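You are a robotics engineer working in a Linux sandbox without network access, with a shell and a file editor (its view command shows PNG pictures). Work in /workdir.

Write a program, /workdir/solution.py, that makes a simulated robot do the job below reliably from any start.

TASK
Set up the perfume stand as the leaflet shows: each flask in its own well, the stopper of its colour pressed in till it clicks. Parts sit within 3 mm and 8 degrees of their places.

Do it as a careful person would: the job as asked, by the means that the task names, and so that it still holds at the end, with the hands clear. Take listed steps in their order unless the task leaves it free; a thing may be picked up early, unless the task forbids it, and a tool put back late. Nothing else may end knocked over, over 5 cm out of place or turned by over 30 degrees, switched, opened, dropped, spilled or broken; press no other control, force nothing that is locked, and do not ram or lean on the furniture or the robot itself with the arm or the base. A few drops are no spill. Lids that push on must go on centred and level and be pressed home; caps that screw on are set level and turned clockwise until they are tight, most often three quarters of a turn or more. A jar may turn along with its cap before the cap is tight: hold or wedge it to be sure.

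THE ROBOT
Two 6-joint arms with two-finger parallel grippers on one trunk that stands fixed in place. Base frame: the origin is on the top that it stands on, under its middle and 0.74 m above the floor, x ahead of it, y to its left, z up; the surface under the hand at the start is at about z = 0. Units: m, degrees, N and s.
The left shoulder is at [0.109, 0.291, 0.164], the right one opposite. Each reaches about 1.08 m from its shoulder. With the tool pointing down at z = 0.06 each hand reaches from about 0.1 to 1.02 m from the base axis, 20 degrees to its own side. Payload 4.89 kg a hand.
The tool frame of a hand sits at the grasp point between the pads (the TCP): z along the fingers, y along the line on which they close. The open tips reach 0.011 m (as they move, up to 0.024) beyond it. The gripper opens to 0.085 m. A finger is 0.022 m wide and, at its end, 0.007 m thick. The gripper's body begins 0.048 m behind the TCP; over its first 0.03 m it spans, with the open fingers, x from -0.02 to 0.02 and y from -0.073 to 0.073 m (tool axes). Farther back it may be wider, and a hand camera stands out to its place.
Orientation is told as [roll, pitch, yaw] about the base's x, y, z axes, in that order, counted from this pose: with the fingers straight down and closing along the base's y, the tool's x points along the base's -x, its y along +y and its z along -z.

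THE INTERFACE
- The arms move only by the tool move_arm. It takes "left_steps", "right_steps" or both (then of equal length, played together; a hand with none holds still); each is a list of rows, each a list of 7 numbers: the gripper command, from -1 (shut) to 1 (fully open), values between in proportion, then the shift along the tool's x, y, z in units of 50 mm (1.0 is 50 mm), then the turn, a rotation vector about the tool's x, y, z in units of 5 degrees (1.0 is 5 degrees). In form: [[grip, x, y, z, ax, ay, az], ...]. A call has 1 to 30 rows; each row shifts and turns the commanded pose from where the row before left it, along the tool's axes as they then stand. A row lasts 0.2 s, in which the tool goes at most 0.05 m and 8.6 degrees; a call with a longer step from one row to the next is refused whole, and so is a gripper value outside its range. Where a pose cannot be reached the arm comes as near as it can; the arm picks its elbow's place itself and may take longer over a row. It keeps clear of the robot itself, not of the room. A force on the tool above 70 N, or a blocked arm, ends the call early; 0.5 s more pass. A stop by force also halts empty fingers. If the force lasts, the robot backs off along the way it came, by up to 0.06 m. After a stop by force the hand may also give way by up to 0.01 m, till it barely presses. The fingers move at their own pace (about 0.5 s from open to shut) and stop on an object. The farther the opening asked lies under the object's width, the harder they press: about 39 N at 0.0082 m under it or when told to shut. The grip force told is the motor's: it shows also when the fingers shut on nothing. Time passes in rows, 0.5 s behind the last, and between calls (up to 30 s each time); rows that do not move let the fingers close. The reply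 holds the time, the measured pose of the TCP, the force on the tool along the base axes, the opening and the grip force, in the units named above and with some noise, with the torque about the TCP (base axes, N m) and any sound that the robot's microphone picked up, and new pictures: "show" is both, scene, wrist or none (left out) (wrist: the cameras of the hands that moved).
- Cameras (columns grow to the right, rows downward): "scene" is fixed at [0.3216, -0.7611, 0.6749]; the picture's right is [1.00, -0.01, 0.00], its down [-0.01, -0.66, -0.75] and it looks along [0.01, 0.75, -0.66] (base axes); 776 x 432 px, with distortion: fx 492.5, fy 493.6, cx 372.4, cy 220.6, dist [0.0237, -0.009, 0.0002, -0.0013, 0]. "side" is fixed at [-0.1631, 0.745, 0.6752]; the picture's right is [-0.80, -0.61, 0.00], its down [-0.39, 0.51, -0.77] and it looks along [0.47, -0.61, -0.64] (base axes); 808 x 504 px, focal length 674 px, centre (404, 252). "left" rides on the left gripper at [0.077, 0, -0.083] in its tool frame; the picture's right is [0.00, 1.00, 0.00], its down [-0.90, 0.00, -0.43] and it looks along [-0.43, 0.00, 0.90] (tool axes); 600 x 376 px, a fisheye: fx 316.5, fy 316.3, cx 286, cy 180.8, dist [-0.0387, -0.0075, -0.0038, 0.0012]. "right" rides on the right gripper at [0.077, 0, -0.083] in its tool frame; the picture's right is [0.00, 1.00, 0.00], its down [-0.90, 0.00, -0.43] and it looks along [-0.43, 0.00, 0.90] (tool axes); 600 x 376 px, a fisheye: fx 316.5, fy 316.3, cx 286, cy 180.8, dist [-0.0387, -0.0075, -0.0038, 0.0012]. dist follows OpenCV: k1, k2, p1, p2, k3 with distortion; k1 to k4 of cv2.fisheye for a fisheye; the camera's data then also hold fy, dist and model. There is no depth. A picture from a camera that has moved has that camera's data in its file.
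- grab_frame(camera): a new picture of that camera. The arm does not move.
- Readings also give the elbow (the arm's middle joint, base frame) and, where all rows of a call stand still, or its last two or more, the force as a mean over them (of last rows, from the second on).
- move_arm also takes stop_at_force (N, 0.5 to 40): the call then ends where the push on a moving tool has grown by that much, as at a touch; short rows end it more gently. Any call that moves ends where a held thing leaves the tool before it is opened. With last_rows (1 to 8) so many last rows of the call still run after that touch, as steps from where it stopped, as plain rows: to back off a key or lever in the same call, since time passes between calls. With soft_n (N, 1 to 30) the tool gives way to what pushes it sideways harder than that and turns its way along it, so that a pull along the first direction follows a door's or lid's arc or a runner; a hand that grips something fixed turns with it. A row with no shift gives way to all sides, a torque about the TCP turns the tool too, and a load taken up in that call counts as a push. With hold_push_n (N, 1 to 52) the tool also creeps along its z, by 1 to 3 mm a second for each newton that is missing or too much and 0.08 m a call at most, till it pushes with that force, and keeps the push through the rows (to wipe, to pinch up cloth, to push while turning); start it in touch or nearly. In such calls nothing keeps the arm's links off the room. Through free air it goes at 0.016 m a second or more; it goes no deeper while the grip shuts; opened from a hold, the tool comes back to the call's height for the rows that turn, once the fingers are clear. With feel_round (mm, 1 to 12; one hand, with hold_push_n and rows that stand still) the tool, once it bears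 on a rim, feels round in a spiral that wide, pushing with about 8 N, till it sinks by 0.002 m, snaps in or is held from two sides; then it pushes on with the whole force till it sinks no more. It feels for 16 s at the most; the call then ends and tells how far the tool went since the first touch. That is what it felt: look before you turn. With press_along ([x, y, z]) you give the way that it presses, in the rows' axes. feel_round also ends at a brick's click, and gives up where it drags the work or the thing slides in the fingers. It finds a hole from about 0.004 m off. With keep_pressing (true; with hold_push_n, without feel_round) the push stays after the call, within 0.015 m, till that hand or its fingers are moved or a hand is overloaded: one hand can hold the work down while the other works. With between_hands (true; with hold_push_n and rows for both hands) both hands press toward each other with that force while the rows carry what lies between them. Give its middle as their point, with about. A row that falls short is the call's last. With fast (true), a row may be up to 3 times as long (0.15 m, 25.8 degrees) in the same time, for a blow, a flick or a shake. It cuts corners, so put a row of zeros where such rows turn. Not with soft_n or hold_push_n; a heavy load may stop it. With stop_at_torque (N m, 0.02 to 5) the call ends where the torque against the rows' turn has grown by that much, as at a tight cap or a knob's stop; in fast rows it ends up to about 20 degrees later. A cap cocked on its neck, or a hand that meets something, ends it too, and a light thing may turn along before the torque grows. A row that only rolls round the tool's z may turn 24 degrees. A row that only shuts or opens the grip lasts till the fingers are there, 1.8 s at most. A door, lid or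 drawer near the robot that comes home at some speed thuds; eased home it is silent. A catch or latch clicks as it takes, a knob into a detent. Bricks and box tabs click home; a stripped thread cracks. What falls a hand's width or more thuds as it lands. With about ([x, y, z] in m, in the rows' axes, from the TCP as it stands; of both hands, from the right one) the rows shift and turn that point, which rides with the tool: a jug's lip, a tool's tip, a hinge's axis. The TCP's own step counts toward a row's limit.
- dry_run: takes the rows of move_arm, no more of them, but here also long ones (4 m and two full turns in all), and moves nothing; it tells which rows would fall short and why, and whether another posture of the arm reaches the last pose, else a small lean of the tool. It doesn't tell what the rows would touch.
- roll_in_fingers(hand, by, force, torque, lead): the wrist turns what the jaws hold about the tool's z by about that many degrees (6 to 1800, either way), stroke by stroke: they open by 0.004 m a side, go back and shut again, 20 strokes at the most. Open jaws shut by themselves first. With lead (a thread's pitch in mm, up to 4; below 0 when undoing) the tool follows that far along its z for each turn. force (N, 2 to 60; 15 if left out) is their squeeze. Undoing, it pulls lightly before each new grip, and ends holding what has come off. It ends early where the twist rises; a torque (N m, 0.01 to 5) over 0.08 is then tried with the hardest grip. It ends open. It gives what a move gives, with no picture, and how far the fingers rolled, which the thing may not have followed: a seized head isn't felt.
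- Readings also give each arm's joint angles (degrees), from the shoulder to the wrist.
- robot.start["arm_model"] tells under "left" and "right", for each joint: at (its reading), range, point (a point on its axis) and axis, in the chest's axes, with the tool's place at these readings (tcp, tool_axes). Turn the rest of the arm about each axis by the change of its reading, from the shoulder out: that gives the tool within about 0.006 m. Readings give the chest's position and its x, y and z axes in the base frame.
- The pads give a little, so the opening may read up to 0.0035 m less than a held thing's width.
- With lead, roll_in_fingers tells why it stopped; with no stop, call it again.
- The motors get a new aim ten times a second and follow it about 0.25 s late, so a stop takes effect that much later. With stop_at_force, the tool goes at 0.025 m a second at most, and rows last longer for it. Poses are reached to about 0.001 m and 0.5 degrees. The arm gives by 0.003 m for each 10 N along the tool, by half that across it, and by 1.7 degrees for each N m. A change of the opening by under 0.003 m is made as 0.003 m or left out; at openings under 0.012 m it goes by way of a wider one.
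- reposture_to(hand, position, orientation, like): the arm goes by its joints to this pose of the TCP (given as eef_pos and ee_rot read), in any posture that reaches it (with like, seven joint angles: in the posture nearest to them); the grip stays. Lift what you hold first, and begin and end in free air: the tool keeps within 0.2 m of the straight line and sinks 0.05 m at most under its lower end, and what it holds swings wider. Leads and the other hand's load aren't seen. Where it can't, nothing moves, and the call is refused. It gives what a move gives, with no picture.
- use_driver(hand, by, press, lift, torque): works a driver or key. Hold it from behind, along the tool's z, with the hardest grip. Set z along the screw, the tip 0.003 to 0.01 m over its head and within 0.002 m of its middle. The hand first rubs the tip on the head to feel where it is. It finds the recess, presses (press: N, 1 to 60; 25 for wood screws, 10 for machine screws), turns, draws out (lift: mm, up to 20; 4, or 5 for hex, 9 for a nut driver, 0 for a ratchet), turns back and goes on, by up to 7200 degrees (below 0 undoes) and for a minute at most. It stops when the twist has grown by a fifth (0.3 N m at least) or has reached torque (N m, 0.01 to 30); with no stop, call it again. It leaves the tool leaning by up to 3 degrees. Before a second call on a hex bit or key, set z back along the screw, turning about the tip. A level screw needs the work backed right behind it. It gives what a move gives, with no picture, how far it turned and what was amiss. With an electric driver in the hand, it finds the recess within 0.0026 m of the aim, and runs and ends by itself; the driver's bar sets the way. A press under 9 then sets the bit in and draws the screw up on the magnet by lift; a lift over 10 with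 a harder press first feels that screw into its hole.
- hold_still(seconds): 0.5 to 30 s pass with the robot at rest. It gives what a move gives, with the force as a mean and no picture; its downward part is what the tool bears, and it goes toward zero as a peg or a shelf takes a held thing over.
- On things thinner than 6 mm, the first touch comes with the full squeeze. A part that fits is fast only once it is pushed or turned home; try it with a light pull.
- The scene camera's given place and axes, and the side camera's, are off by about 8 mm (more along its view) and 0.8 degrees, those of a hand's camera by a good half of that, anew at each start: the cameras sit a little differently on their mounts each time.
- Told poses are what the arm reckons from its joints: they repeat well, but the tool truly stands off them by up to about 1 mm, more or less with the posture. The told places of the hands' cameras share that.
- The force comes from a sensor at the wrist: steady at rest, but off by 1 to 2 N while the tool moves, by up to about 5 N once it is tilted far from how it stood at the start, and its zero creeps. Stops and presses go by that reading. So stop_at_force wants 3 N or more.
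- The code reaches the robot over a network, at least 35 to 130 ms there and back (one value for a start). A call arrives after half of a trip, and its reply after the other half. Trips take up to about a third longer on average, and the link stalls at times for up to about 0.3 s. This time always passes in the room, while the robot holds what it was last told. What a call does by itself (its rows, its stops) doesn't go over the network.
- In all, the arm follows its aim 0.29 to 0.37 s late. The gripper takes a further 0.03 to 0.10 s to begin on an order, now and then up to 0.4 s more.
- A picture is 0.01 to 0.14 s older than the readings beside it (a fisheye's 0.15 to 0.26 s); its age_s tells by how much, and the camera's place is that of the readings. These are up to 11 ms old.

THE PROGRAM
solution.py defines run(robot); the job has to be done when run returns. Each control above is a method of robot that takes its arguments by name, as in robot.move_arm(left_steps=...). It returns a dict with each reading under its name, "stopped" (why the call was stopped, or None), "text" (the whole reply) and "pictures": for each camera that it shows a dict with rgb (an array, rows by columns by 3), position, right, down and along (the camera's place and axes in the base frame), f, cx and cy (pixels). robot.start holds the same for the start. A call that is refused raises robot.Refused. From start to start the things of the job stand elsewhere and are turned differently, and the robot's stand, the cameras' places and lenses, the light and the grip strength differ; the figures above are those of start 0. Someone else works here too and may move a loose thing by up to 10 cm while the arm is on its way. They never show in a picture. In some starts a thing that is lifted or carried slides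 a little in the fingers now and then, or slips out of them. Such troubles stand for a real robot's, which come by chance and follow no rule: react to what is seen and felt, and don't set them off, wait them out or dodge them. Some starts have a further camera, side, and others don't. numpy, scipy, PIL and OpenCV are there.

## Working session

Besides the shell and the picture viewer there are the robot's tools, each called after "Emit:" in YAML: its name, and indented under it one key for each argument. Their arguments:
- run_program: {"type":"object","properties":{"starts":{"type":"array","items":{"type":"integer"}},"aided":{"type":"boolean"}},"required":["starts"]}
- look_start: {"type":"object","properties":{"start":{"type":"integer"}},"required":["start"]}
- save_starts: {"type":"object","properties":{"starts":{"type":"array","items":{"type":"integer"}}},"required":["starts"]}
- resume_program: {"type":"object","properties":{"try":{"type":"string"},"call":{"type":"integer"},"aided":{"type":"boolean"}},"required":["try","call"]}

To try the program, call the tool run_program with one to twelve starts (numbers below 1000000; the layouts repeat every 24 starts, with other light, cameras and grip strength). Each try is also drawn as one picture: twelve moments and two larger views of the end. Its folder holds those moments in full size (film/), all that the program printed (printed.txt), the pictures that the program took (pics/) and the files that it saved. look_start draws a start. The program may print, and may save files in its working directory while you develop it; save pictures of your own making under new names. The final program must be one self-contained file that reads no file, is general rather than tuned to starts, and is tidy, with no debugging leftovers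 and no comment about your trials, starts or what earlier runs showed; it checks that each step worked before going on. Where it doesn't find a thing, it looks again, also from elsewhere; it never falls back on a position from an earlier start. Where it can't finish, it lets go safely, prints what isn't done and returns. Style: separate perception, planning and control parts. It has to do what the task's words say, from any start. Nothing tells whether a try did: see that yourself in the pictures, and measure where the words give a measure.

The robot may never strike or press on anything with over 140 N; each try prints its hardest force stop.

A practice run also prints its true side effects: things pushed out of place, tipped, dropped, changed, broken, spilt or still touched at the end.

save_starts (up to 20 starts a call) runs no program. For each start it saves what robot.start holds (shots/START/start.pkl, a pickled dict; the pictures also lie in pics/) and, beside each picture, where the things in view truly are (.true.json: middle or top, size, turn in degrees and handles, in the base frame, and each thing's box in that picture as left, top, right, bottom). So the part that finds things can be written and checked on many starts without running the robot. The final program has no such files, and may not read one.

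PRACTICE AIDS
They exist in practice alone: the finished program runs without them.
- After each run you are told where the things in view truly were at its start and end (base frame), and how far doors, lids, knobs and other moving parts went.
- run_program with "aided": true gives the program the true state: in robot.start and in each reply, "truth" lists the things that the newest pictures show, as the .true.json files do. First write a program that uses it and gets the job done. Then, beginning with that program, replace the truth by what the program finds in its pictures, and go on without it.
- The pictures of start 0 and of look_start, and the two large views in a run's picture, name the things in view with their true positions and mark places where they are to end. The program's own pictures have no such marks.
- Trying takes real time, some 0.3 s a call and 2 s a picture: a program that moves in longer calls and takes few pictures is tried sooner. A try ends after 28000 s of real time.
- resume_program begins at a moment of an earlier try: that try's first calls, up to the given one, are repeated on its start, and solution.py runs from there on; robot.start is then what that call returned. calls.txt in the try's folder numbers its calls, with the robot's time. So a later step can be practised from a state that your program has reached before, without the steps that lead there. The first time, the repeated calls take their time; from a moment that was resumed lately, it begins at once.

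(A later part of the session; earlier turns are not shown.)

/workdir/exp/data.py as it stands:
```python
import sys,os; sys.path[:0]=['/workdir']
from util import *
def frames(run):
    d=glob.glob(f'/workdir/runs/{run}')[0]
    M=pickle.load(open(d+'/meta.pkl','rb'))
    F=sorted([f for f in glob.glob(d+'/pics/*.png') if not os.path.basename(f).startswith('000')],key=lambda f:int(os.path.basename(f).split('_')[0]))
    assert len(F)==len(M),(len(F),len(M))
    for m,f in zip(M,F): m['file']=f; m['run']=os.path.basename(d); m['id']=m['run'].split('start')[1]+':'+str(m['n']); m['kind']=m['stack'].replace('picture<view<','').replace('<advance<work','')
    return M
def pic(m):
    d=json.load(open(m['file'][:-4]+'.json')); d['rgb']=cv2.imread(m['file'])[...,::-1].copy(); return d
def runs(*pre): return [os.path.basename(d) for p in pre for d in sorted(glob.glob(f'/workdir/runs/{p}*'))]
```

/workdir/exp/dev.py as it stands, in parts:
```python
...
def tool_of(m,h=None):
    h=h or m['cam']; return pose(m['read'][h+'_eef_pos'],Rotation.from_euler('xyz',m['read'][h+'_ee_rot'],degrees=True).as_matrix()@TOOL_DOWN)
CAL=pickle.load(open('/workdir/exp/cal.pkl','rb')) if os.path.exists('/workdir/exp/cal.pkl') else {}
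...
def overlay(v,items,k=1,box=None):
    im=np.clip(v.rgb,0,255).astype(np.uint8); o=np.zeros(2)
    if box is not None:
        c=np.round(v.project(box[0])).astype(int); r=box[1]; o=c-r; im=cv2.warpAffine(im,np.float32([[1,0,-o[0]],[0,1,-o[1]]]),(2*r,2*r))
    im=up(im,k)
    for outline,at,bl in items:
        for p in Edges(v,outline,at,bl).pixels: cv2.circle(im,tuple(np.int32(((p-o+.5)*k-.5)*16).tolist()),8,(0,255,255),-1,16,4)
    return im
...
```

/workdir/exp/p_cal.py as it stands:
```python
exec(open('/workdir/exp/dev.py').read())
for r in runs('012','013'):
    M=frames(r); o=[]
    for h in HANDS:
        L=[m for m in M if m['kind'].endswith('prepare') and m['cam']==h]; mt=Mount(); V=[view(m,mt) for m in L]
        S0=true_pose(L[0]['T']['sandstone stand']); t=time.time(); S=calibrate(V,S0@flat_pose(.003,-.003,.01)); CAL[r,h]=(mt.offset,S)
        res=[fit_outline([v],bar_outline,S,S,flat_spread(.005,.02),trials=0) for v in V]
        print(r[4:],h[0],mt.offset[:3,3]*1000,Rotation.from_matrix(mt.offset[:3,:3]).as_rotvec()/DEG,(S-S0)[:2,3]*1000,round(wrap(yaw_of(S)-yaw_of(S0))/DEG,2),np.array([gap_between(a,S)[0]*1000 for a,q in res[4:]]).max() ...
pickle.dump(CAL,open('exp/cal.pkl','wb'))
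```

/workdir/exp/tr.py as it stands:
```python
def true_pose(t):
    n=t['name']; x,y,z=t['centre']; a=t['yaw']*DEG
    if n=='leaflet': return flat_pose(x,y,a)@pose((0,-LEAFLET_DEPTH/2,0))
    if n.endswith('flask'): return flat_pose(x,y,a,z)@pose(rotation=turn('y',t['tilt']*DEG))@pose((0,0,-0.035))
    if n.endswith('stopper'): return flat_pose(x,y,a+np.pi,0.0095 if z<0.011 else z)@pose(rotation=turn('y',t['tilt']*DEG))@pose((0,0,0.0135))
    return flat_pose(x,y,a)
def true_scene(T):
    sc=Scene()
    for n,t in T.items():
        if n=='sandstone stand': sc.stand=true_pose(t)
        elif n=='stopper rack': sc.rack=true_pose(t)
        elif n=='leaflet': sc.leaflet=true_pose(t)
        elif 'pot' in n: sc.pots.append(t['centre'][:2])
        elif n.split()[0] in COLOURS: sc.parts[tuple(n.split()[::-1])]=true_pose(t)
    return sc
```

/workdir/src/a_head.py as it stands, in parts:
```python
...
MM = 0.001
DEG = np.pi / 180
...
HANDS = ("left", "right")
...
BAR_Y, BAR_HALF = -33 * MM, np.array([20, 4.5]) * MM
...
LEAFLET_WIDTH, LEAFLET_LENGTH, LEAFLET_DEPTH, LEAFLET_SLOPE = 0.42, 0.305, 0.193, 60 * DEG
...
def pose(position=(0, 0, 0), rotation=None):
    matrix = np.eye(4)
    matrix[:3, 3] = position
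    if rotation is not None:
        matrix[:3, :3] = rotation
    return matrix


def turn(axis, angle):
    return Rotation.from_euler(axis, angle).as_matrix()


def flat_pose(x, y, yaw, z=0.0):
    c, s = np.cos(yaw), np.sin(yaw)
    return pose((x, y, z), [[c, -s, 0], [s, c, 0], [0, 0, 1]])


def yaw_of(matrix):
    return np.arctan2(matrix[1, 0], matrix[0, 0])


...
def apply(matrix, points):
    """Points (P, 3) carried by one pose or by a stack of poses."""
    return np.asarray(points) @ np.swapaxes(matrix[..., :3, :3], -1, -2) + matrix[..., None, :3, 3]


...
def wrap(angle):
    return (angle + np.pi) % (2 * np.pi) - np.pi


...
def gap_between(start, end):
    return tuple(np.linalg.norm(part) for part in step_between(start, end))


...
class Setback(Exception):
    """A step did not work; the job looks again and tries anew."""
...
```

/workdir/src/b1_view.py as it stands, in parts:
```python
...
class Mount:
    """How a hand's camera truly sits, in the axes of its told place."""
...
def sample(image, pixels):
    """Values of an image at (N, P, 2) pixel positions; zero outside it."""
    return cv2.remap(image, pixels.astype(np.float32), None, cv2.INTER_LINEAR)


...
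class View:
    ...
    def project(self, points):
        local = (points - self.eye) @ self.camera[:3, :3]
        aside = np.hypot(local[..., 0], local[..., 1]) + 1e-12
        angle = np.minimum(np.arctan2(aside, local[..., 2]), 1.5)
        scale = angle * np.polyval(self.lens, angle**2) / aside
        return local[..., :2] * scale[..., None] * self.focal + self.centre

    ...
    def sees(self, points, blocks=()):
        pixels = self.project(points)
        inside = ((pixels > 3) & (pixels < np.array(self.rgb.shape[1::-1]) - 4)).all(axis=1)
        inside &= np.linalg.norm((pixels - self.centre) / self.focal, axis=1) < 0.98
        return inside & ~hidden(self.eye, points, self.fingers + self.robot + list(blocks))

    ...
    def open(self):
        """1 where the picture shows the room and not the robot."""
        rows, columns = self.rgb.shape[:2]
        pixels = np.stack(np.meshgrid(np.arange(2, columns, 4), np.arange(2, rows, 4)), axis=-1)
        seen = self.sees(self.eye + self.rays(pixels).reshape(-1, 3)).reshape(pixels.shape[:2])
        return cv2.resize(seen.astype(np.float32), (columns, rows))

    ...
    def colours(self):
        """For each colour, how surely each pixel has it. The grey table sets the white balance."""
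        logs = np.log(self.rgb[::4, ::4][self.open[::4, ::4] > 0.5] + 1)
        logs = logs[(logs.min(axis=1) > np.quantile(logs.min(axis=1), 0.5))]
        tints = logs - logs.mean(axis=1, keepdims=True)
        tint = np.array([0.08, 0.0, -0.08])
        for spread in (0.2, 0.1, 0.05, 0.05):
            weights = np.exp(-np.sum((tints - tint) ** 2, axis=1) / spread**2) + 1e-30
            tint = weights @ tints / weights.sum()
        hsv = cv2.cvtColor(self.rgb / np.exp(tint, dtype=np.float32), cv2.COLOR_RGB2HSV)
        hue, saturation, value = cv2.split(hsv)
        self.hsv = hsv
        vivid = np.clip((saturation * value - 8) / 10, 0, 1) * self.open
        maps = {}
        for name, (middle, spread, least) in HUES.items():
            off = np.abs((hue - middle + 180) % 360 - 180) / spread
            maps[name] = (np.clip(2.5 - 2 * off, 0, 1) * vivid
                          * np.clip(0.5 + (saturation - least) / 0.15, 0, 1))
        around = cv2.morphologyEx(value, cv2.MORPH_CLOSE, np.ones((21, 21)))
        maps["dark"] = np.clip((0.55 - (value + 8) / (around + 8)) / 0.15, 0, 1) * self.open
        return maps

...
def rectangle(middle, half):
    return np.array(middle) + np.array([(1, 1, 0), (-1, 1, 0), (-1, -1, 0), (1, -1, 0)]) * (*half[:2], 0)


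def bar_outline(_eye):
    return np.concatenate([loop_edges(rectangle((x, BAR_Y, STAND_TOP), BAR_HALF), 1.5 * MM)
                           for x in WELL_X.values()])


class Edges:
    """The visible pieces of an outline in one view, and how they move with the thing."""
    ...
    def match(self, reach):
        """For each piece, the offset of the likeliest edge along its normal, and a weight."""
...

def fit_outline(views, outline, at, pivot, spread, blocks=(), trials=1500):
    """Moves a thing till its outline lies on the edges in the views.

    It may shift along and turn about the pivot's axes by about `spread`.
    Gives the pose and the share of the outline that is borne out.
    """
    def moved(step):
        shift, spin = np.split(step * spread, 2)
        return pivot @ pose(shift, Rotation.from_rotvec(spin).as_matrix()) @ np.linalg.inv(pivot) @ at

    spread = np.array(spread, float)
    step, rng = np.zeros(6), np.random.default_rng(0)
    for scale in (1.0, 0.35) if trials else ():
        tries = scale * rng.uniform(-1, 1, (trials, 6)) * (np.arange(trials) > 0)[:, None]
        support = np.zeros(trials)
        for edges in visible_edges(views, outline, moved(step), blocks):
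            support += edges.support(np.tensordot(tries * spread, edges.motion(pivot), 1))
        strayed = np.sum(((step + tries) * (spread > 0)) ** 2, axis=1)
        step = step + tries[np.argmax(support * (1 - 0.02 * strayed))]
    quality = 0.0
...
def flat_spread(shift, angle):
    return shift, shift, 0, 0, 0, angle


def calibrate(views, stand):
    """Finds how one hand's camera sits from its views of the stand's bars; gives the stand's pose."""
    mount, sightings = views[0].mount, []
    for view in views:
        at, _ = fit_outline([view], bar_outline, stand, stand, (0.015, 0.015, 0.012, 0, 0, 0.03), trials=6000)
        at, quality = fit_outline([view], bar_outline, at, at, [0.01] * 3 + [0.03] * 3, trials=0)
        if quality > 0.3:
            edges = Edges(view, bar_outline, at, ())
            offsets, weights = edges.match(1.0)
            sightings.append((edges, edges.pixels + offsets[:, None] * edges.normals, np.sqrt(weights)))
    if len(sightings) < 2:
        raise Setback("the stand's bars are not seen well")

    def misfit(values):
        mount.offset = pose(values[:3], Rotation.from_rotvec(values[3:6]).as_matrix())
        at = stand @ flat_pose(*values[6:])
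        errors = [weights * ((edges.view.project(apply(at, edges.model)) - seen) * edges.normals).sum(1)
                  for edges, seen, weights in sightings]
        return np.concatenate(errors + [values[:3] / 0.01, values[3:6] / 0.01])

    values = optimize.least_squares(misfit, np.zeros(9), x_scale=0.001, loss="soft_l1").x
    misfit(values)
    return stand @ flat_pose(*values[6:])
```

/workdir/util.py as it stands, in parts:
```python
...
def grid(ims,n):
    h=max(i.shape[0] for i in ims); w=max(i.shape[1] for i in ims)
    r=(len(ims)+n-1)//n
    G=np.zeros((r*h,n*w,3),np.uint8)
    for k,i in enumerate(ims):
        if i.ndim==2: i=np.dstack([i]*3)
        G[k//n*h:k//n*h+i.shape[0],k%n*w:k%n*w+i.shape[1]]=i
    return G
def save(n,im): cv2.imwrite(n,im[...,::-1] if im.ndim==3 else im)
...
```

View /workdir/v/a.png

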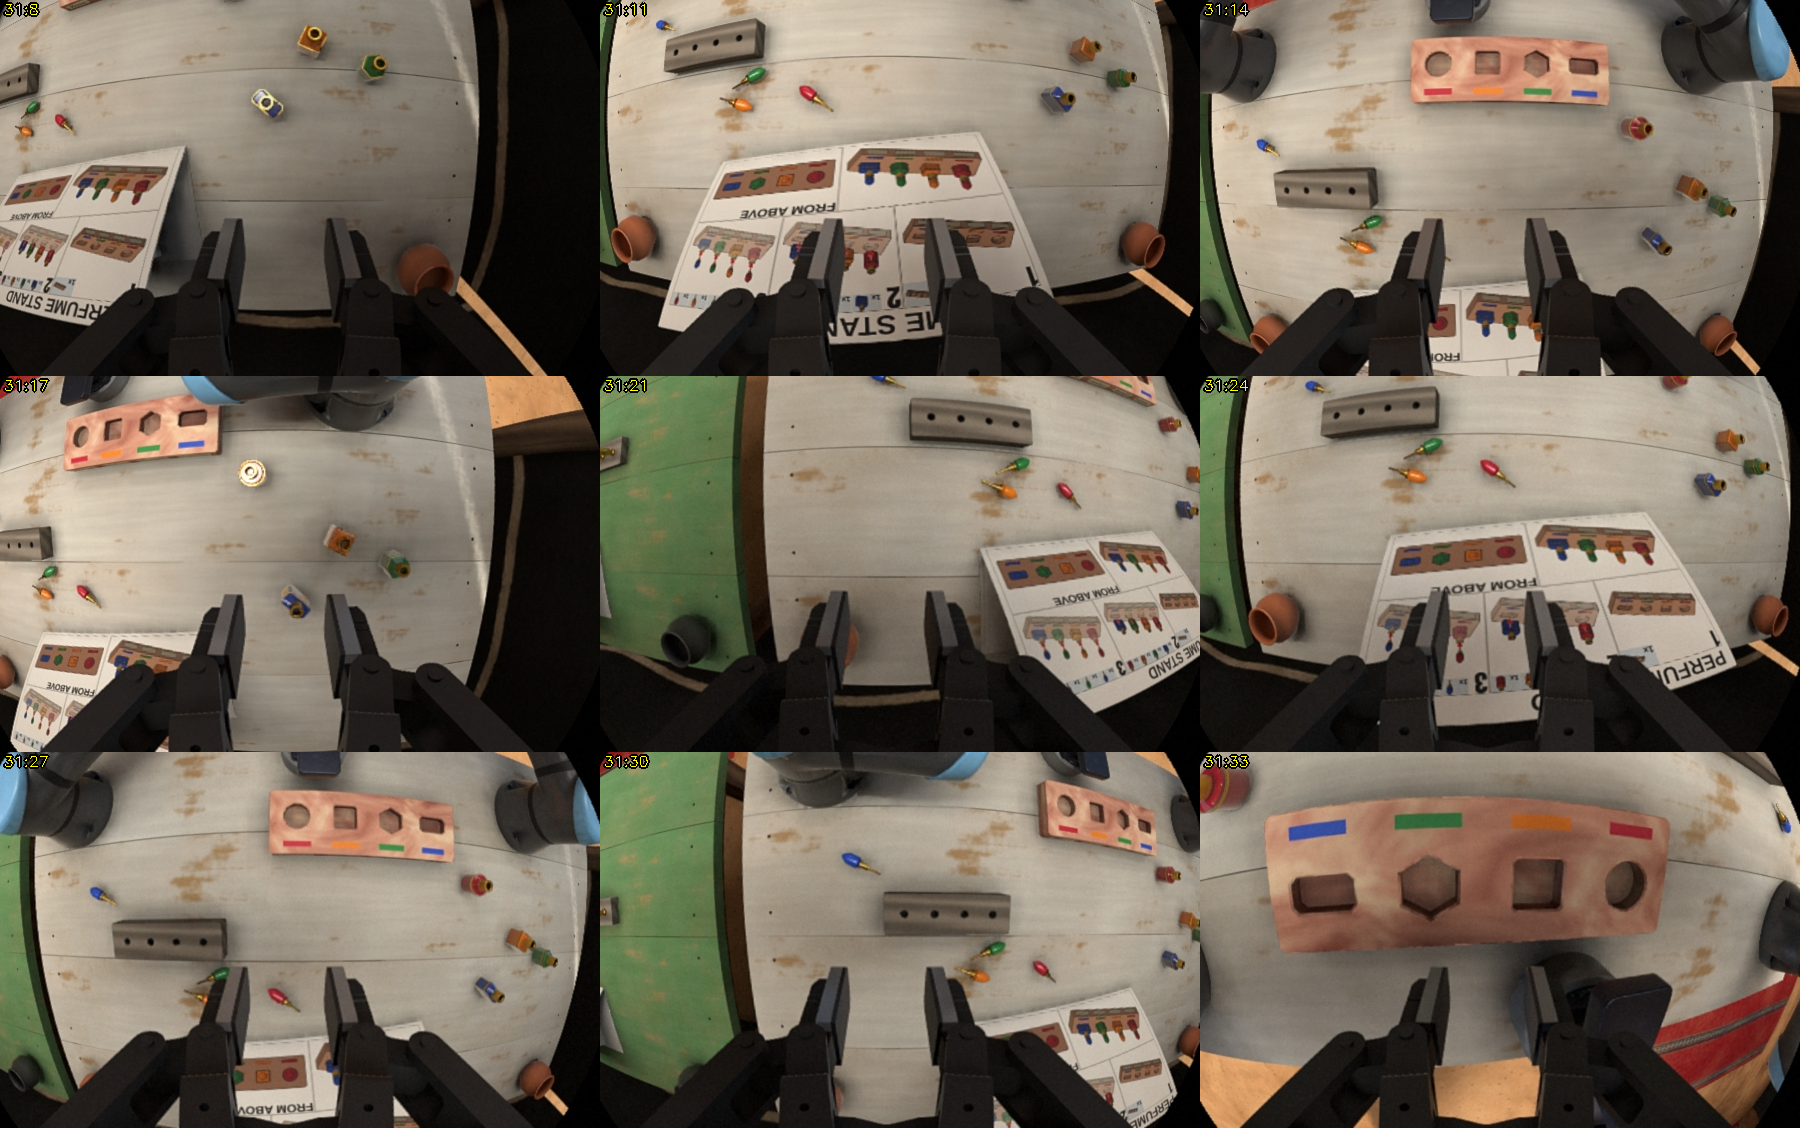

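```bash
cd /workdir; export OMP_NUM_THREADS=1; python - <<'E'
s=open('src/b1_view.py').read()
s=s.replace("        self.hsv = hsv\n","")
i=s.index('def calibrate')
s=s[:i]+'''def calibrate(views, stand):
    """Finds how one hand's camera sits from its views of the stand's bars; gives the stand's pose."""
    def sighting(view, at, reach):
        edges = Edges(view, bar_outline, at, ())
        offsets, weights = edges.match(reach)
        return edges, edges.pixels + offsets[:, None] * edges.normals, np.sqrt(weights)

    def misfit(values):
        views[0].mount.offset = pose(values[:3], Rotation.from_rotvec(values[3:6]).as_matrix())
        at = stand @ flat_pose(*values[6:])
        errors = [weights * ((edges.view.project(apply(at, edges.model)) - seen) * edges.normals).sum(1)
                  for edges, seen, weights in sightings]
        return np.concatenate(errors + [values[:3] / 0.01, values[3:6] / 0.01])

    sightings, values = [], np.zeros(9)
    for view in views:
        if view.sees(apply(stand, bar_outline(None)[:, 0])).mean() > 0.7:
            at, _ = fit_outline([view], bar_outline, stand, (0.015, 0.015, 0.012, 0, 0, 0.03), trials=6000)
            at, quality = fit_outline([view], bar_outline, at, [0.01] * 3 + [0.03] * 3, trials=0)
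            sightings += [sighting(view, at, 1.0)] * int(quality > 0.3)
    if len(sightings) < 3:
        raise Setback("the stand's bars are not seen well")
    for reach in (2.0, 1.0, 1.0):
        values = optimize.least_squares(misfit, values, x_scale=0.001, loss="soft_l1", f_scale=0.5).x
        misfit(values)
        sightings = [sighting(edges.view, stand @ flat_pose(*values[6:]), reach) for edges, *_ in sightings]
    return stand @ flat_pose(*values[6:])


'''
s=s.replace("def fit_outline(views, outline, at, pivot, spread, blocks=(), trials=1500):","def fit_outline(views, outline, at, spread, blocks=(), pivot=None, trials=1500):")
s=s.replace("It may shift along and turn about the pivot's axes by about `spread`.","It may shift along and turn about the pivot's axes (else its own) by about `spread`.")
s=s.replace("    spread = np.array(spread, float)\n","    spread, pivot = np.array(spread, float), at if pivot is None else pivot\n")
open('src/b1_view.py','w').write(s)
E
sed -i 's/bar_outline,S,S,/bar_outline,S,/' exp/p_cal.py; python exp/p_cal.py
cat > /tmp/a.py <<'E'
exec(open('/workdir/exp/dev.py').read())
ims=[]
for r in runs('013')[:4]:
  M=frames(r); L=[m for m in M if 'survey' in m['kind']][:8]
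  for m in (L[1],L[4],L[5]):
    v=view(m); S=true_pose(m['T']['leaflet'])@pose(rotation=turn('x',LEAFLET_SLOPE))
    X,Y=np.meshgrid(np.arange(-250,250)*MM,np.arange(330,-30,-1)*MM); P=apply(S,np.stack([X,Y,0*X],-1))
    im=sample(v.rgb,v.project(P)).astype(np.uint8); cv2.rectangle(im,(40,25),(460,330),(0,255,255),1); ims.append(lab(im,m['id']))
save('v/a.png',grid(ims,3))
E
python /tmp/a.py
```

```text
start2 l [ 0.93 -1.31  1.71] [-0.05  0.71  0.09] [ 0.04 -0.15] 0.16 0.23 1.4
start2 r [ -1.45  -2.51 -10.17] [-0.35  0.17  0.  ] [-0.07 -0.47] 0.1 0.29 1.3
start6 l [ 1.62  1.48 -1.45] [0.22 0.39 0.48] [0.64 0.01] -0.37 0.25 1.1
start6 r [-3.91 -0.02 -4.86] [-0.09  0.25 -0.08] [ 0.58 -0.61] -0.35 0.52 1.2
start24 l [-1.2  -1.95  4.32] [-0.36  0.66  0.14] [ 0.13 -0.33] 0.34 0.16 0.9
start24 r [  0.44   0.83 -11.46] [-0.12  0.4   0.8 ] [-0.51  0.03] -0.18 1.06 1.1
start25 l [ 1.55  4.79 -0.85] [-0.54  0.17  0.1 ] [0.05 0.25] -0.07 0.29 1.3
start25 r [ 0.84 -2.39 -0.01] [ 0.02  0.05 -0.17] [-0.43  0.24] -0.04 0.45 1.3
start27 l [ 1.02  1.68 -5.24] [-0.39  0.37  0.55] [ 0.1  -0.33] -0.22 0.25 1.3
start27 r [ 0.87 -2.4  -1.82] [ 0.01  0.61 -0.04] [-0.33  0.35] -0.02 0.33 1.3
start28 l [4.49 0.37 5.06] [-0.92 -0.55 -0.32] [-1.   0.2] 0.39 0.62 1.3
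start28 r [ 3.21 -2.6   0.15] [-0.4  -0.45 -0.27] [-0.45 -0.52] 0.2 0.19 1.3
start29 l [ 0.98  3.12 -9.04] [-0.4   0.16 -0.15] [-0.75  0.19] -0.04 0.3 1.3
start29 r [-0.69  0.26 -3.58] [0.42 0.2  0.36] [-0.4   0.25] -0.01 0.26 1.3
start31 l [0.97 0.72 0.3 ] [-0.49  0.2   0.42] [-0.15  0.06] -0.21 0.27 1.0
start31 r [-0.19 -2.43 -7.57] [-0.97  0.09 -1.33] [-0.14  0.07] 1.27 1.03 1.1
start32 l [ 2.72  0.86 12.65] [-0.08 -0.13 -0.29] [ 0.69 -0.45] 0.19 0.28 1.0
start32 r [ 3.11  0.57 -4.92] [ 0.32  0.27 -0.17] [0.59 0.26] 0.08 0.25 1.0
start33 l [1.66 2.42 4.  ] [-0.43 -0.01 -0.01] [-0.3  -0.13] -0.2 0.37 1.4
start33 r [-1.9  -0.38  8.33] [ 0.14 -0.31 -0.15] [ 0.38 -0.12] -0.26 0.39 1.3
start34 l [5.51 1.49 1.74] [0.57 0.62 0.14] [-0.18 -0.18] -0.36 0.27 1.2
start34 r [-3.41 -3.75 -0.56] [-0.13  0.28  0.09] [ 0.05 -0.19] -0.32 0.19 1.2
start35 l [-3.12 -1.91 -5.48] [-0.75  0.38  0.05] [-0.17  0.68] 0.47 0.26 1.2
start35 r [-2.61 -6.91 -2.09] [-0.35  0.29  0.26] [-0.22  0.7 ] 0.48 0.16 1.2
start36 l [ 6.74  6.47 -9.6 ] [-0.25 -0.3  -1.16] [ 1.14 -0.07] 1.12 0.74 1.2
start36 r [-2.66 -0.94  1.88] [0.08 0.15 0.19] [ 0.63 -0.82] 0.24 0.3 1.2
start37 l [-1.87 -1.01  5.92] [-0.26  0.36  0.5 ] [-0.61 -0.9 ] -0.27 0.13 1.3
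start37 r [0.56 0.65 0.03] [-0.18 -0.45  0.4 ] [-1.06 -0.63] -0.12 0.26 1.2
```

View /workdir/v/a.png

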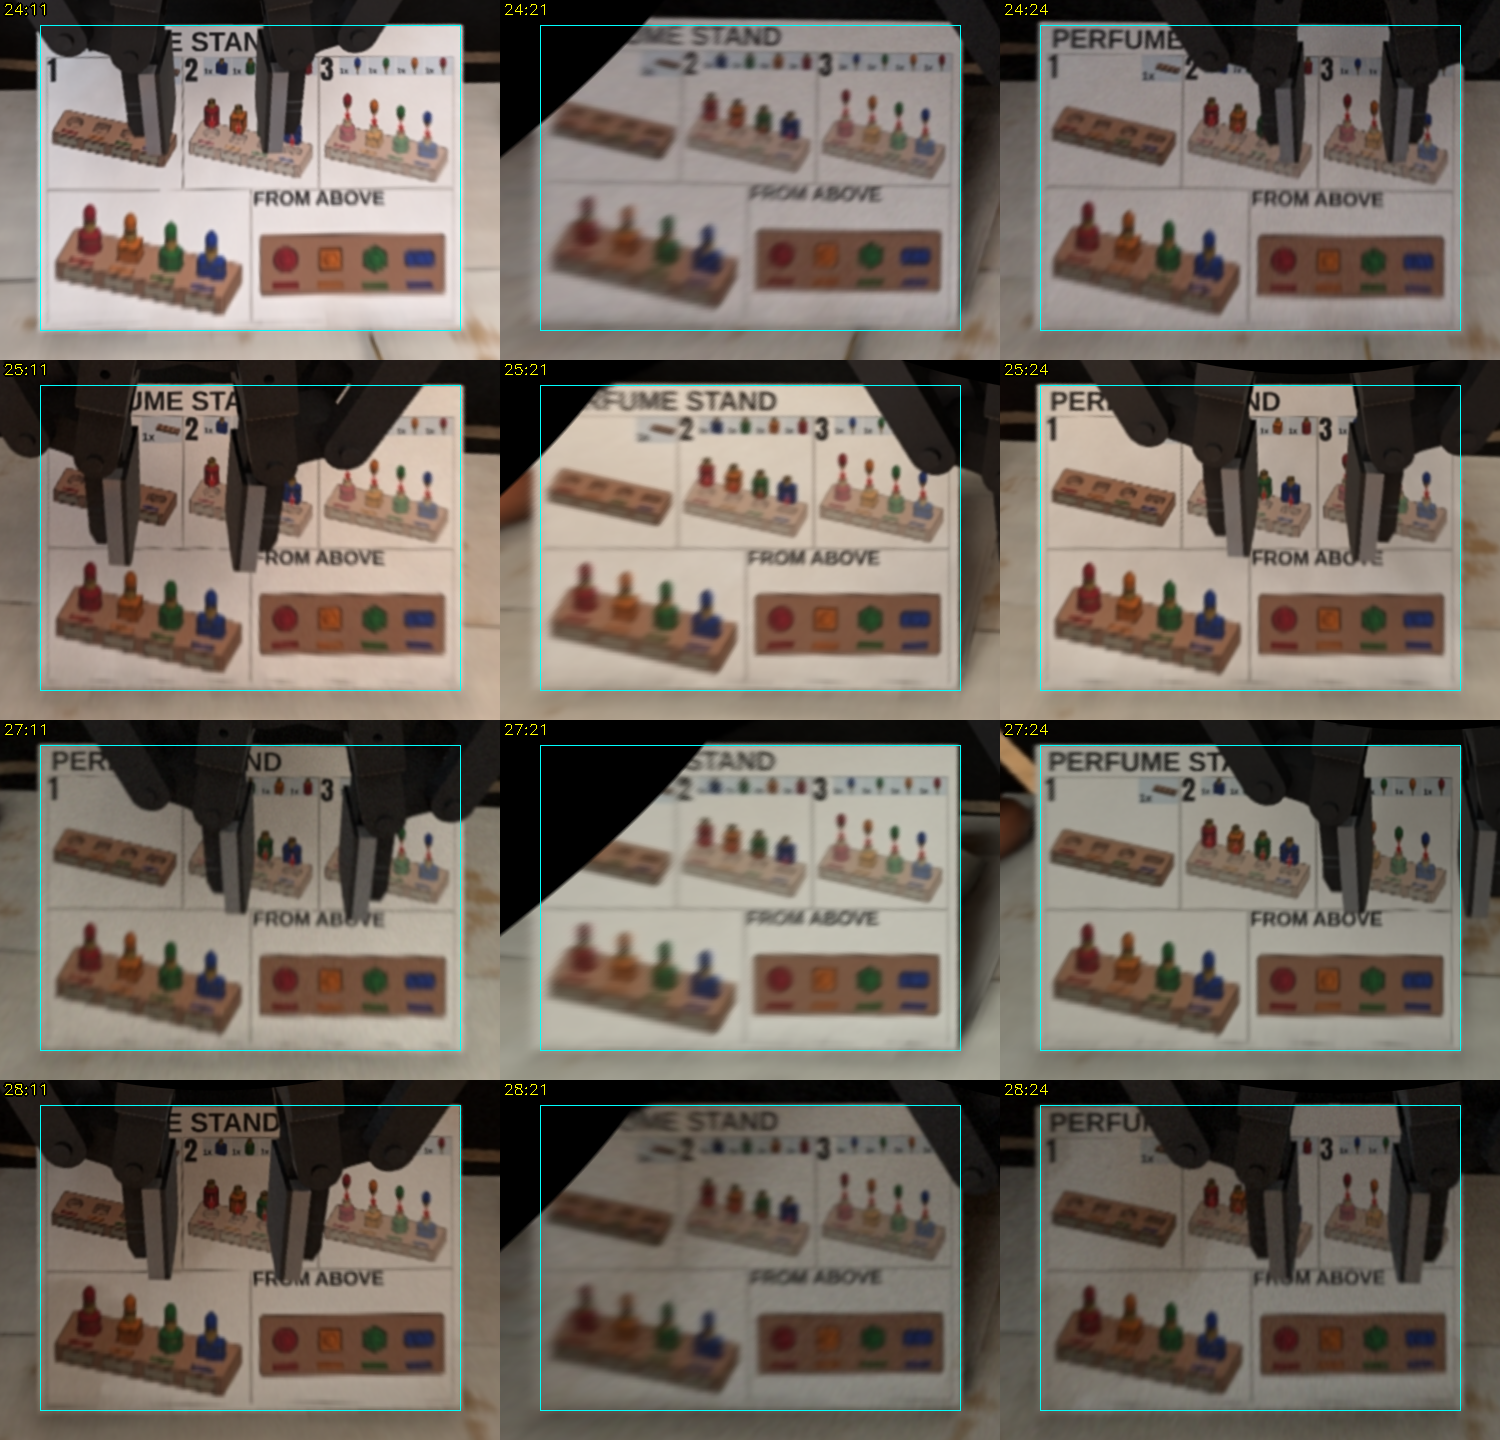

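```bash
cd /workdir; export OMP_NUM_THREADS=1; cat > /tmp/a.py <<'E'
exec(open('/workdir/exp/dev.py').read())
ims=[]
for r,h in (('013_start24','right'),('013_start31','right'),('013_start36','left')):
  L=[m for m in frames(r) if m['kind']=='look<prepare' and m['cam']==h]
  S=CAL[r,h][1]
  for m in L:
    v=view(m); a,q=fit_outline([v],bar_outline,S,flat_spread(.005,.02),trials=0)
    print(m['id'],(a-S)[:2,3]*1000,round(wrap(yaw_of(a)-yaw_of(S))/DEG,2),round(q,2),m['read'][h+'_joint angles'],pic(m)['age_s'],m['T']['sandstone stand']['centre'])
    ims.append(lab(overlay(v,[(bar_outline,S,())]),m['id']))
save('v/a.png',grid([cv2.resize(i,None,fx=.75,fy=.75,interpolation=3) for i in ims],4))
E
python /tmp/a.py
```

```text
24:33 [ 1.03 -0.26] 0.04 0.65 [72.0, 34.3, 0.0, 75.1, 95.0, 94.5, -17.3] 0.23 [0.15, 0.177, 0.018]
24:36 [-0.63  0.32] 0.08 0.59 [68.9, 26.7, 0.0, 67.3, 82.6, 89.8, 70.2] 0.249 [0.15, 0.177, 0.018]
24:39 [-0.23 -0.14] -0.1 0.64 [63.5, 9.3, 0.0, 119.8, 142.9, 83.3, 154.5] 0.235 [0.15, 0.177, 0.018]
24:42 [-0.24  0.31] 0.19 0.6 [78.2, 22.0, 0.0, 85.0, 101.5, 105.0, 137.8] 0.23 [0.15, 0.177, 0.018]
31:33 [0.18 0.1 ] -0.04 0.67 [75.0, 14.0, 0.0, 105.1, 110.0, 96.9, -105.9] 0.224 [0.125, 0.079, 0.018]
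31:36 [-0.56  0.86] 0.06 0.63 [73.0, -2.6, 0.0, 106.7, 107.9, 96.7, -46.4] 0.236 [0.125, 0.079, 0.018]
31:39 [ 0.04 -0.38] 0.07 0.66 [55.5, 11.1, 0.0, 110.6, 112.9, 77.7, 54.4] 0.231 [0.125, 0.079, 0.018]
31:42 [0.31 0.33] -0.19 0.6 [39.4, 8.3, 0.0, 110.2, 97.9, 59.2, -0.3] 0.236 [0.125, 0.079, 0.018]
36:47 [-0.37  0.07] 0.0 0.6 [55.6, 18.6, 0.0, 99.7, 105.8, 98.6, -33.3] 0.237 [0.276, -0.017, 0.018]
36:50 [-0.69  0.25] -0.04 0.57 [58.4, 15.4, 0.0, 84.6, 86.2, 101.6, -92.2] 0.223 [0.276, -0.017, 0.018]
36:54 [-0.23  0.22] 0.14 0.58 [35.8, -5.8, 0.0, 134.2, 137.4, 77.8, 126.6] 0.226 [0.276, -0.017, 0.018]
36:57 [ 0.22 -0.41] -0.11 0.57 [12.3, -14.1, 0.0, 135.4, 115.5, 53.9, 134.4] 0.225 [0.276, -0.017, 0.018]
```

View /workdir/v/a.png

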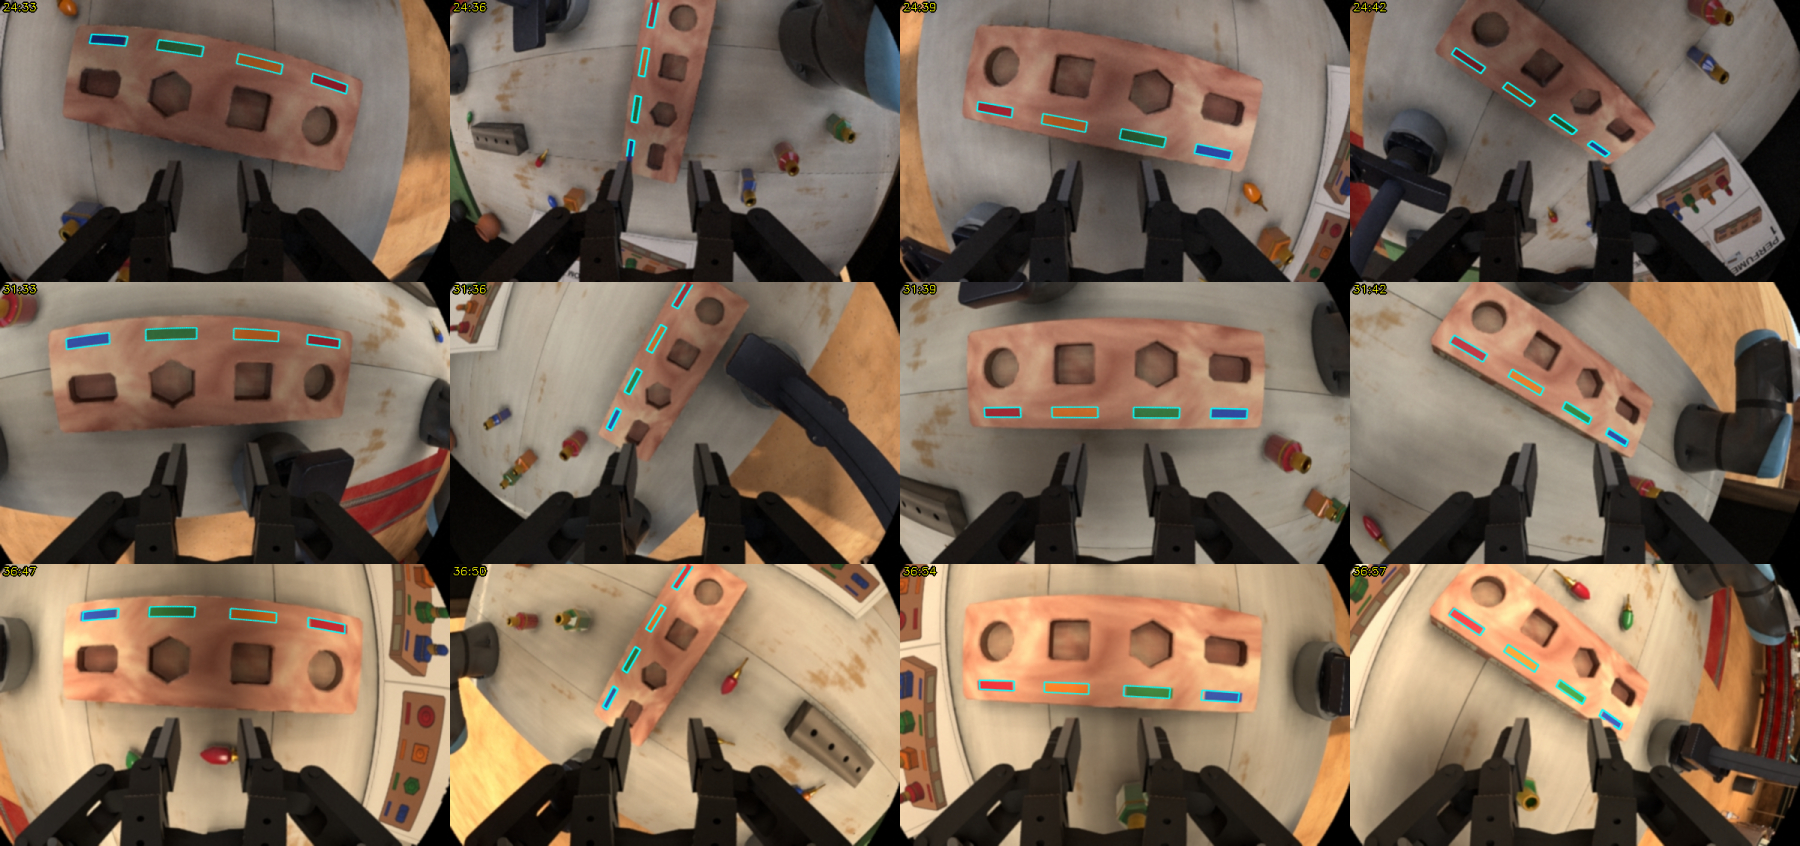

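```bash
cd /workdir; export OMP_NUM_THREADS=1; cat > /tmp/a.py <<'E'
exec(open('/workdir/exp/dev.py').read())
ims=[]
for r,h in (('013_start24','right'),('013_start31','right'),('013_start36','left'),('013_start28','left')):
  L=[m for m in frames(r) if m['kind'].endswith('prepare') and m['cam']==h]
  mt=Mount(); V=[view(m,mt) for m in L]; S0=true_pose(L[0]['T']['sandstone stand']); S=calibrate(V[4:],S0)
  print(r,mt.offset[:3,3]*1000,Rotation.from_matrix(mt.offset[:3,:3]).as_rotvec()/DEG,round(wrap(yaw_of(S)-yaw_of(S0))/DEG,2))
  for m,v in zip(L,V):
    a,q=fit_outline([v],bar_outline,S,flat_spread(.01,.02))
    print(m['id'],(a-S)[:2,3]*1000,round(wrap(yaw_of(a)-yaw_of(S))/DEG,2),round(q,2),pic(m)['age_s'],v.project(S[:3,3]),gap_between(v.told,tool_of(m)),)
    if 'survey' in m['kind']: ims.append(lab(overlay(v,[(bar_outline,S,())],2,(apply(S,[(0,BAR_Y,.036)])[0],110)),m['id']))
save('v/a.png',grid(ims,4))
E
python /tmp/a.py
```

```text
013_start24 [  3.06  -0.34 -11.28] [-0.44  0.09 -0.26] 0.77
24:21 [ -4.55 -10.7 ] -0.04 0.49 0.229 [532.8   17.83] (np.float64(0.11173294053232462), np.float64(1.6190474591522044))
24:24 [-2.1 -1.6] -0.01 0.32 0.242 [417.32 -28.49] (np.float64(0.11181882667958919), np.float64(1.6191747790995032))
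24:27 [-1.61  0.1 ] 0.01 0.56 0.224 [416.09  95.65] (np.float64(0.11145945451149493), np.float64(1.6192353571847609))
24:30 [-4.24 -9.75] -0.02 0.6 0.249 [528.86  92.37] (np.float64(0.11160331536294077), np.float64(1.6191273927500487))
24:33 [0.   0.01] 0.01 0.65 0.23 [281.65 122.24] (np.float64(0.11191054463275564), np.float64(1.6190989884375966))
24:36 [-0.06 -0.01] -0.08 0.59 0.249 [289.11 114.8 ] (np.float64(0.11160882581588247), np.float64(1.6196753780898454))
24:39 [0.1  0.02] 0.01 0.64 0.235 [280.78 122.96] (np.float64(0.11118498100013327), np.float64(1.6184700901044557))
24:42 [-0.14 -0.08] 0.0 0.62 0.23 [277.12 102.99] (np.float64(0.11170698277189302), np.float64(1.6202921903167706))
013_start31 [ 0.54 -0.44 -7.65] [-0.43 -0.33  0.07] -0.1
31:21 [ 8.75 -0.4 ] 0.03 0.45 0.245 [502.08  -6.04] (np.float64(0.11181149314806589), np.float64(1.6187402782823777))
31:24 [0. 0.] 0.0 0.0 0.248 [367.47 -49.25] (np.float64(0.11173329852823645), np.float64(1.6168472063530552))
31:27 [-0.51 -0.54] 0.04 0.56 0.22 [363.36  75.35] (np.float64(0.111686615133596), np.float64(1.6172342487194424))
31:30 [ 8.2  -0.95] -0.0 0.48 0.237 [500.13  70.09] (np.float64(0.11150937180344977), np.float64(1.6179846529477289))
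31:33 [-0.    0.04] 0.0 0.68 0.224 [276.9  111.62] (np.float64(0.11148443837594554), np.float64(1.6180303640785936))
31:36 [0.05 0.11] -0.03 0.63 0.236 [290.6  114.26] (np.float64(0.1114140475882642), np.float64(1.6185867895447734))
31:39 [ 0.03 -0.09] 0.02 0.66 0.231 [287.11 121.01] (np.float64(0.11177522086759657), np.float64(1.6180936787975333))
31:42 [-0.09  0.11] -0.02 0.62 0.236 [268.84 126.18] (np.float64(0.11158947082946491), np.float64(1.6192774965796843))
013_start36 [ 3.85  5.95 -5.91] [-0.21 -0.02  0.26] -0.21
36:8 [-1.45  9.93] -0.12 0.55 0.237 [80.52 54.89] (np.float64(0.11323837688699008), np.float64(1.6190476438466106))
36:11 [-0.66  0.56] 0.02 0.52 0.226 [235.4   19.71] (np.float64(0.11310128204401582), np.float64(1.619311832279187))
36:14 [-0.27 -0.83] 0.02 0.53 0.235 [247.47 167.79] (np.float64(0.11306767884767072), np.float64(1.6207782310297627))
36:17 [-1.15  8.49] -0.08 0.55 0.224 [ 96.1  149.39] (np.float64(0.11328353808034075), np.float64(1.6190388984528936))
36:47 [-0.01 -0.05] 0.08 0.62 0.237 [281.61 116.98] (np.float64(0.11327347438831388), np.float64(1.6193106625040217))
36:50 [ 0.02 -0.  ] 0.04 0.56 0.223 [290.45 115.55] (np.float64(0.11309336850585007), np.float64(1.6188457094602646))
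36:54 [-0.07  0.09] 0.04 0.61 0.226 [280.   116.18] (np.float64(0.11318241912947433), np.float64(1.6184272422084007))
36:57 [ 0.24 -0.07] -0.11 0.62 0.225 [263.96 121.62] (np.float64(0.11327568141485624), np.float64(1.6195906089209016))
013_start28 [4.4  1.35 4.7 ] [-0.66 -0.55 -0.22] 0.3
28:8 [-1.89 -0.9 ] -0.0 0.63 0.193 [161.24  51.95] (np.float64(0.11310035366876627), np.float64(1.6183400346531656))
28:11 [-1.96  0.75] -0.23 0.64 0.193 [350.68  33.87] (np.float64(0.11328817237470117), np.float64(1.6194455221022888))
28:14 [-0.53  0.44] -0.03 0.59 0.192 [361.75 187.12] (np.float64(0.11318992888062081), np.float64(1.6189025316074408))
28:17 [-1.44 -1.1 ] -0.05 0.6 0.201 [183.27 161.27] (np.float64(0.11310375767409322), np.float64(1.6198444278354103))
28:48 [0.01 0.05] -0.02 0.74 0.193 [284.78 116.22] (np.float64(0.11323157686793912), np.float64(1.6191112412872566))
28:51 [-0.03  0.23] -0.03 0.66 0.208 [291.07 111.59] (np.float64(0.11320397519522007), np.float64(1.6203725843558434))
28:54 [0.06 0.03] 0.0 0.73 0.189 [283.75 118.87] (np.float64(0.11324371947264893), np.float64(1.6190262319723523))
28:57 [-0.12 -0.3 ] 0.05 0.69 0.208 [277.99  98.99] (np.float64(0.11338915292037414), np.float64(1.6194182124277348))
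```

```bash
cd /workdir; export OMP_NUM_THREADS=1; cat > /tmp/a.py <<'E'
exec(open('/workdir/exp/dev.py').read())
for r in runs('013'):
 for h in HANDS:
  L=[m for m in frames(r) if m['kind'].endswith('prepare') and m['cam']==h]
  mt=Mount(); V=[view(m,mt) for m in L]; S0=true_pose(L[0]['T']['sandstone stand']); sg=[]
  for v in V:
    if v.sees(apply(S0,bar_outline(None)[:,0])).mean()<.7: continue
    at,_=fit_outline([v],bar_outline,S0,(0.015,0.015,0.012,0,0,0.03),trials=6000); at,q=fit_outline([v],bar_outline,at,[.01]*3+[.03]*3,trials=0)
    e=Edges(v,bar_outline,at,()); o,w=e.match(1.); sg.append((e,e.pixels+o[:,None]*e.normals,np.sqrt(w)))
  f0,c0=V[0].focal.copy(),V[0].centre.copy()
  def mis(x,mask):
    x=x*mask; mt.offset=pose(x[:3],Rotation.from_rotvec(x[3:6]).as_matrix()); at=S0@flat_pose(*x[6:9],x[12])
    for v in V: v.focal=f0*(1+x[9]); v.centre=c0+x[10:12]*300
    return np.concatenate([w*((e.view.project(apply(at,e.model))-s)*e.normals).sum(1) for e,s,w in sg]+[x[:6]/.01,x[9:]/.02])
  o=''
  for mask in ([1]*9+[0]*4,[1]*10+[0]*3,[1]*12+[0]):
    R=optimize.least_squares(mis,np.zeros(13),x_scale=.001,loss='soft_l1',args=(np.array(mask),)); x=R.x*mask
    o+=f' | {R.cost:.0f} t{(x[:3]*1000).round(1)} yaw{x[8]/DEG:.1f}'+(f' f{x[9]*100:.2f}' if mask[9] else '')+(f' c{(x[10:12]*300).round(1)}' if mask[10] else '')
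  print(r[9:],h[0],len(sg),f0[0],o)
E
python /tmp/a.py
```

```text
24 l 5 316.5  | 104 t[-1.2 -1.9  4.3] yaw0.3 | 104 t[-1.2 -2.   4.4] yaw0.4 f-0.03 | 104 t[-1.2 -2.   4.4] yaw0.4 f-0.04 c[-0.5 -0.3]
24 r 6 316.5  | 388 t[  0.8   0.7 -11.1] yaw-0.1 | 241 t[ 4.  -1.1 -5.2] yaw0.3 f-2.18 | 236 t[ 4.  -1.4 -5.7] yaw0.4 f-2.00 c[-1.8 -3.3]
25 l 8 316.5  | 193 t[ 1.6  4.8 -0.8] yaw-0.1 | 191 t[ 1.4  4.6 -0.1] yaw-0.0 f-0.23 | 191 t[ 1.4  4.6 -0.1] yaw-0.0 f-0.22 c[-0.2  0.1]
25 r 8 316.5  | 219 t[ 0.8 -2.4  0.1] yaw-0.1 | 211 t[ 0.4 -2.1 -1.3] yaw-0.0 f0.42 | 210 t[ 0.3 -2.  -1.4] yaw-0.1 f0.46 c[0.3 0.9]
27 l 8 316.5  | 267 t[ 1.1  1.7 -5.2] yaw-0.2 | 267 t[ 1.2  1.8 -5.4] yaw-0.2 f0.08 | 267 t[ 1.2  1.8 -5.6] yaw-0.2 f0.12 c[0.1 0.6]
27 r 8 316.5  | 179 t[ 0.8 -2.4 -1.8] yaw-0.0 | 178 t[ 0.5 -2.3 -2.3] yaw-0.0 f0.18 | 177 t[ 0.5 -2.2 -2.4] yaw-0.0 f0.22 c[0.  0.5]
28 l 8 316.5  | 168 t[4.5 0.4 5. ] yaw0.4 | 158 t[4.6 0.8 3.5] yaw0.4 f0.46 | 158 t[4.6 0.9 3.4] yaw0.4 f0.50 c[0.1 0.7]
28 r 8 316.5  | 243 t[ 3.6 -2.5 -0.2] yaw0.2 | 242 t[ 3.3 -2.4 -0.6] yaw0.3 f0.15 | 241 t[ 3.4 -2.4 -0.7] yaw0.3 f0.14 c[-1.1 -0.6]
29 l 8 316.5  | 193 t[ 1.   3.1 -9. ] yaw-0.0 | 192 t[ 1.   3.  -8.8] yaw-0.0 f-0.07 | 192 t[ 1.   3.2 -9. ] yaw-0.0 f0.01 c[-0.2  1. ]
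29 r 8 316.5  | 174 t[-0.7  0.2 -3.5] yaw-0.0 | 171 t[-1.   0.5 -4.3] yaw0.0 f0.26 | 171 t[-1.   0.4 -4.3] yaw0.0 f0.24 c[-0.1 -0.3]
31 l 6 316.5  | 185 t[2.1 1.5 0.1] yaw-2.0 | 185 t[2.1 1.5 0.2] yaw-2.0 f-0.01 | 183 t[ 2.1  1.8 -0.8] yaw-2.0 f0.38 c[-0.5  2.4]
31 r 6 316.5  | 265 t[-0.4 -2.3 -7.5] yaw1.2 | 251 t[-0.1 -2.7 -4.6] yaw1.0 f-1.22 | 249 t[ 0.1 -3.  -4. ] yaw1.1 f-1.46 c[ 3.7 -0.9]
32 l 6 316.5  | 204 t[ 2.7  0.9 12.6] yaw0.2 | 204 t[ 2.7  0.9 12.8] yaw0.2 f-0.08 | 203 t[ 2.7  1.  12.7] yaw0.2 f-0.02 c[0.4 0.9]
32 r 6 316.5  | 152 t[ 3.1  0.6 -4.9] yaw0.1 | 152 t[ 3.2  0.6 -4.7] yaw0.1 f-0.07 | 152 t[ 3.1  0.6 -4.7] yaw0.1 f-0.05 c[-0.2  0.3]
33 l 8 316.5  | 198 t[1.6 2.5 4. ] yaw-0.2 | 197 t[1.4 2.4 4.5] yaw-0.2 f-0.16 | 196 t[1.4 2.4 4.4] yaw-0.2 f-0.12 c[1.  0.2]
33 r 8 316.5  | 254 t[-1.9 -0.4  8.4] yaw-0.3 | 253 t[-2.  -0.3  7.9] yaw-0.3 f0.13 | 253 t[-2.  -0.2  7.9] yaw-0.3 f0.14 c[0.9 0.3]
34 l 7 316.5  | 209 t[5.5 1.5 1.8] yaw-0.3 | 209 t[5.4 1.4 2.1] yaw-0.3 f-0.10 | 209 t[5.4 1.5 2.1] yaw-0.3 f-0.08 c[-0.3  0.3]
34 r 7 316.5  | 124 t[-3.4 -3.7 -0.5] yaw-0.3 | 119 t[-3.9 -3.6 -1.3] yaw-0.3 f0.27 | 119 t[-3.9 -3.5 -1.5] yaw-0.3 f0.32 c[-0.3  0.5]
35 l 7 316.5  | 253 t[-3.1 -2.  -5.4] yaw0.5 | 252 t[-3.  -1.9 -5.8] yaw0.5 f0.12 | 252 t[-3.  -1.9 -5.8] yaw0.5 f0.13 c[-0.3  0.3]
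35 r 7 316.5  | 603 t[-4.2 -7.  -2.2] yaw0.7 | 465 t[-2.  -8.5  4.1] yaw0.6 f-2.44 | 455 t[-1.9 -8.4  4. ] yaw0.6 f-2.44 c[6.  2.1]
36 l 7 316.5  | 509 t[ 7.2  5.9 -8.3] yaw1.1 | 278 t[3.2 4.4 2.9] yaw-0.2 f-3.70 | 268 t[3.  3.9 3.3] yaw-0.3 f-3.82 c[-0.6 -5.4]
36 r 7 316.5  | 151 t[-2.7 -1.   2. ] yaw0.3 | 146 t[-3.2 -0.8  1. ] yaw0.2 f0.33 | 146 t[-3.2 -0.8  0.9] yaw0.3 f0.37 c[-1.  -0.4]
37 l 8 316.5  | 180 t[-1.8 -1.   6. ] yaw-0.3 | 179 t[-2.  -1.1  6.4] yaw-0.3 f-0.15 | 179 t[-2.  -1.   6.3] yaw-0.2 f-0.12 c[-0.6  0.6]
37 r 7 316.5  | 309 t[0.6 0.5 0. ] yaw-0.1 | 309 t[ 0.5  0.6 -0.2] yaw-0.1 f0.09 | 309 t[ 0.5  0.6 -0.2] yaw-0.1 f0.08 c[-1.1 -0. ]
```

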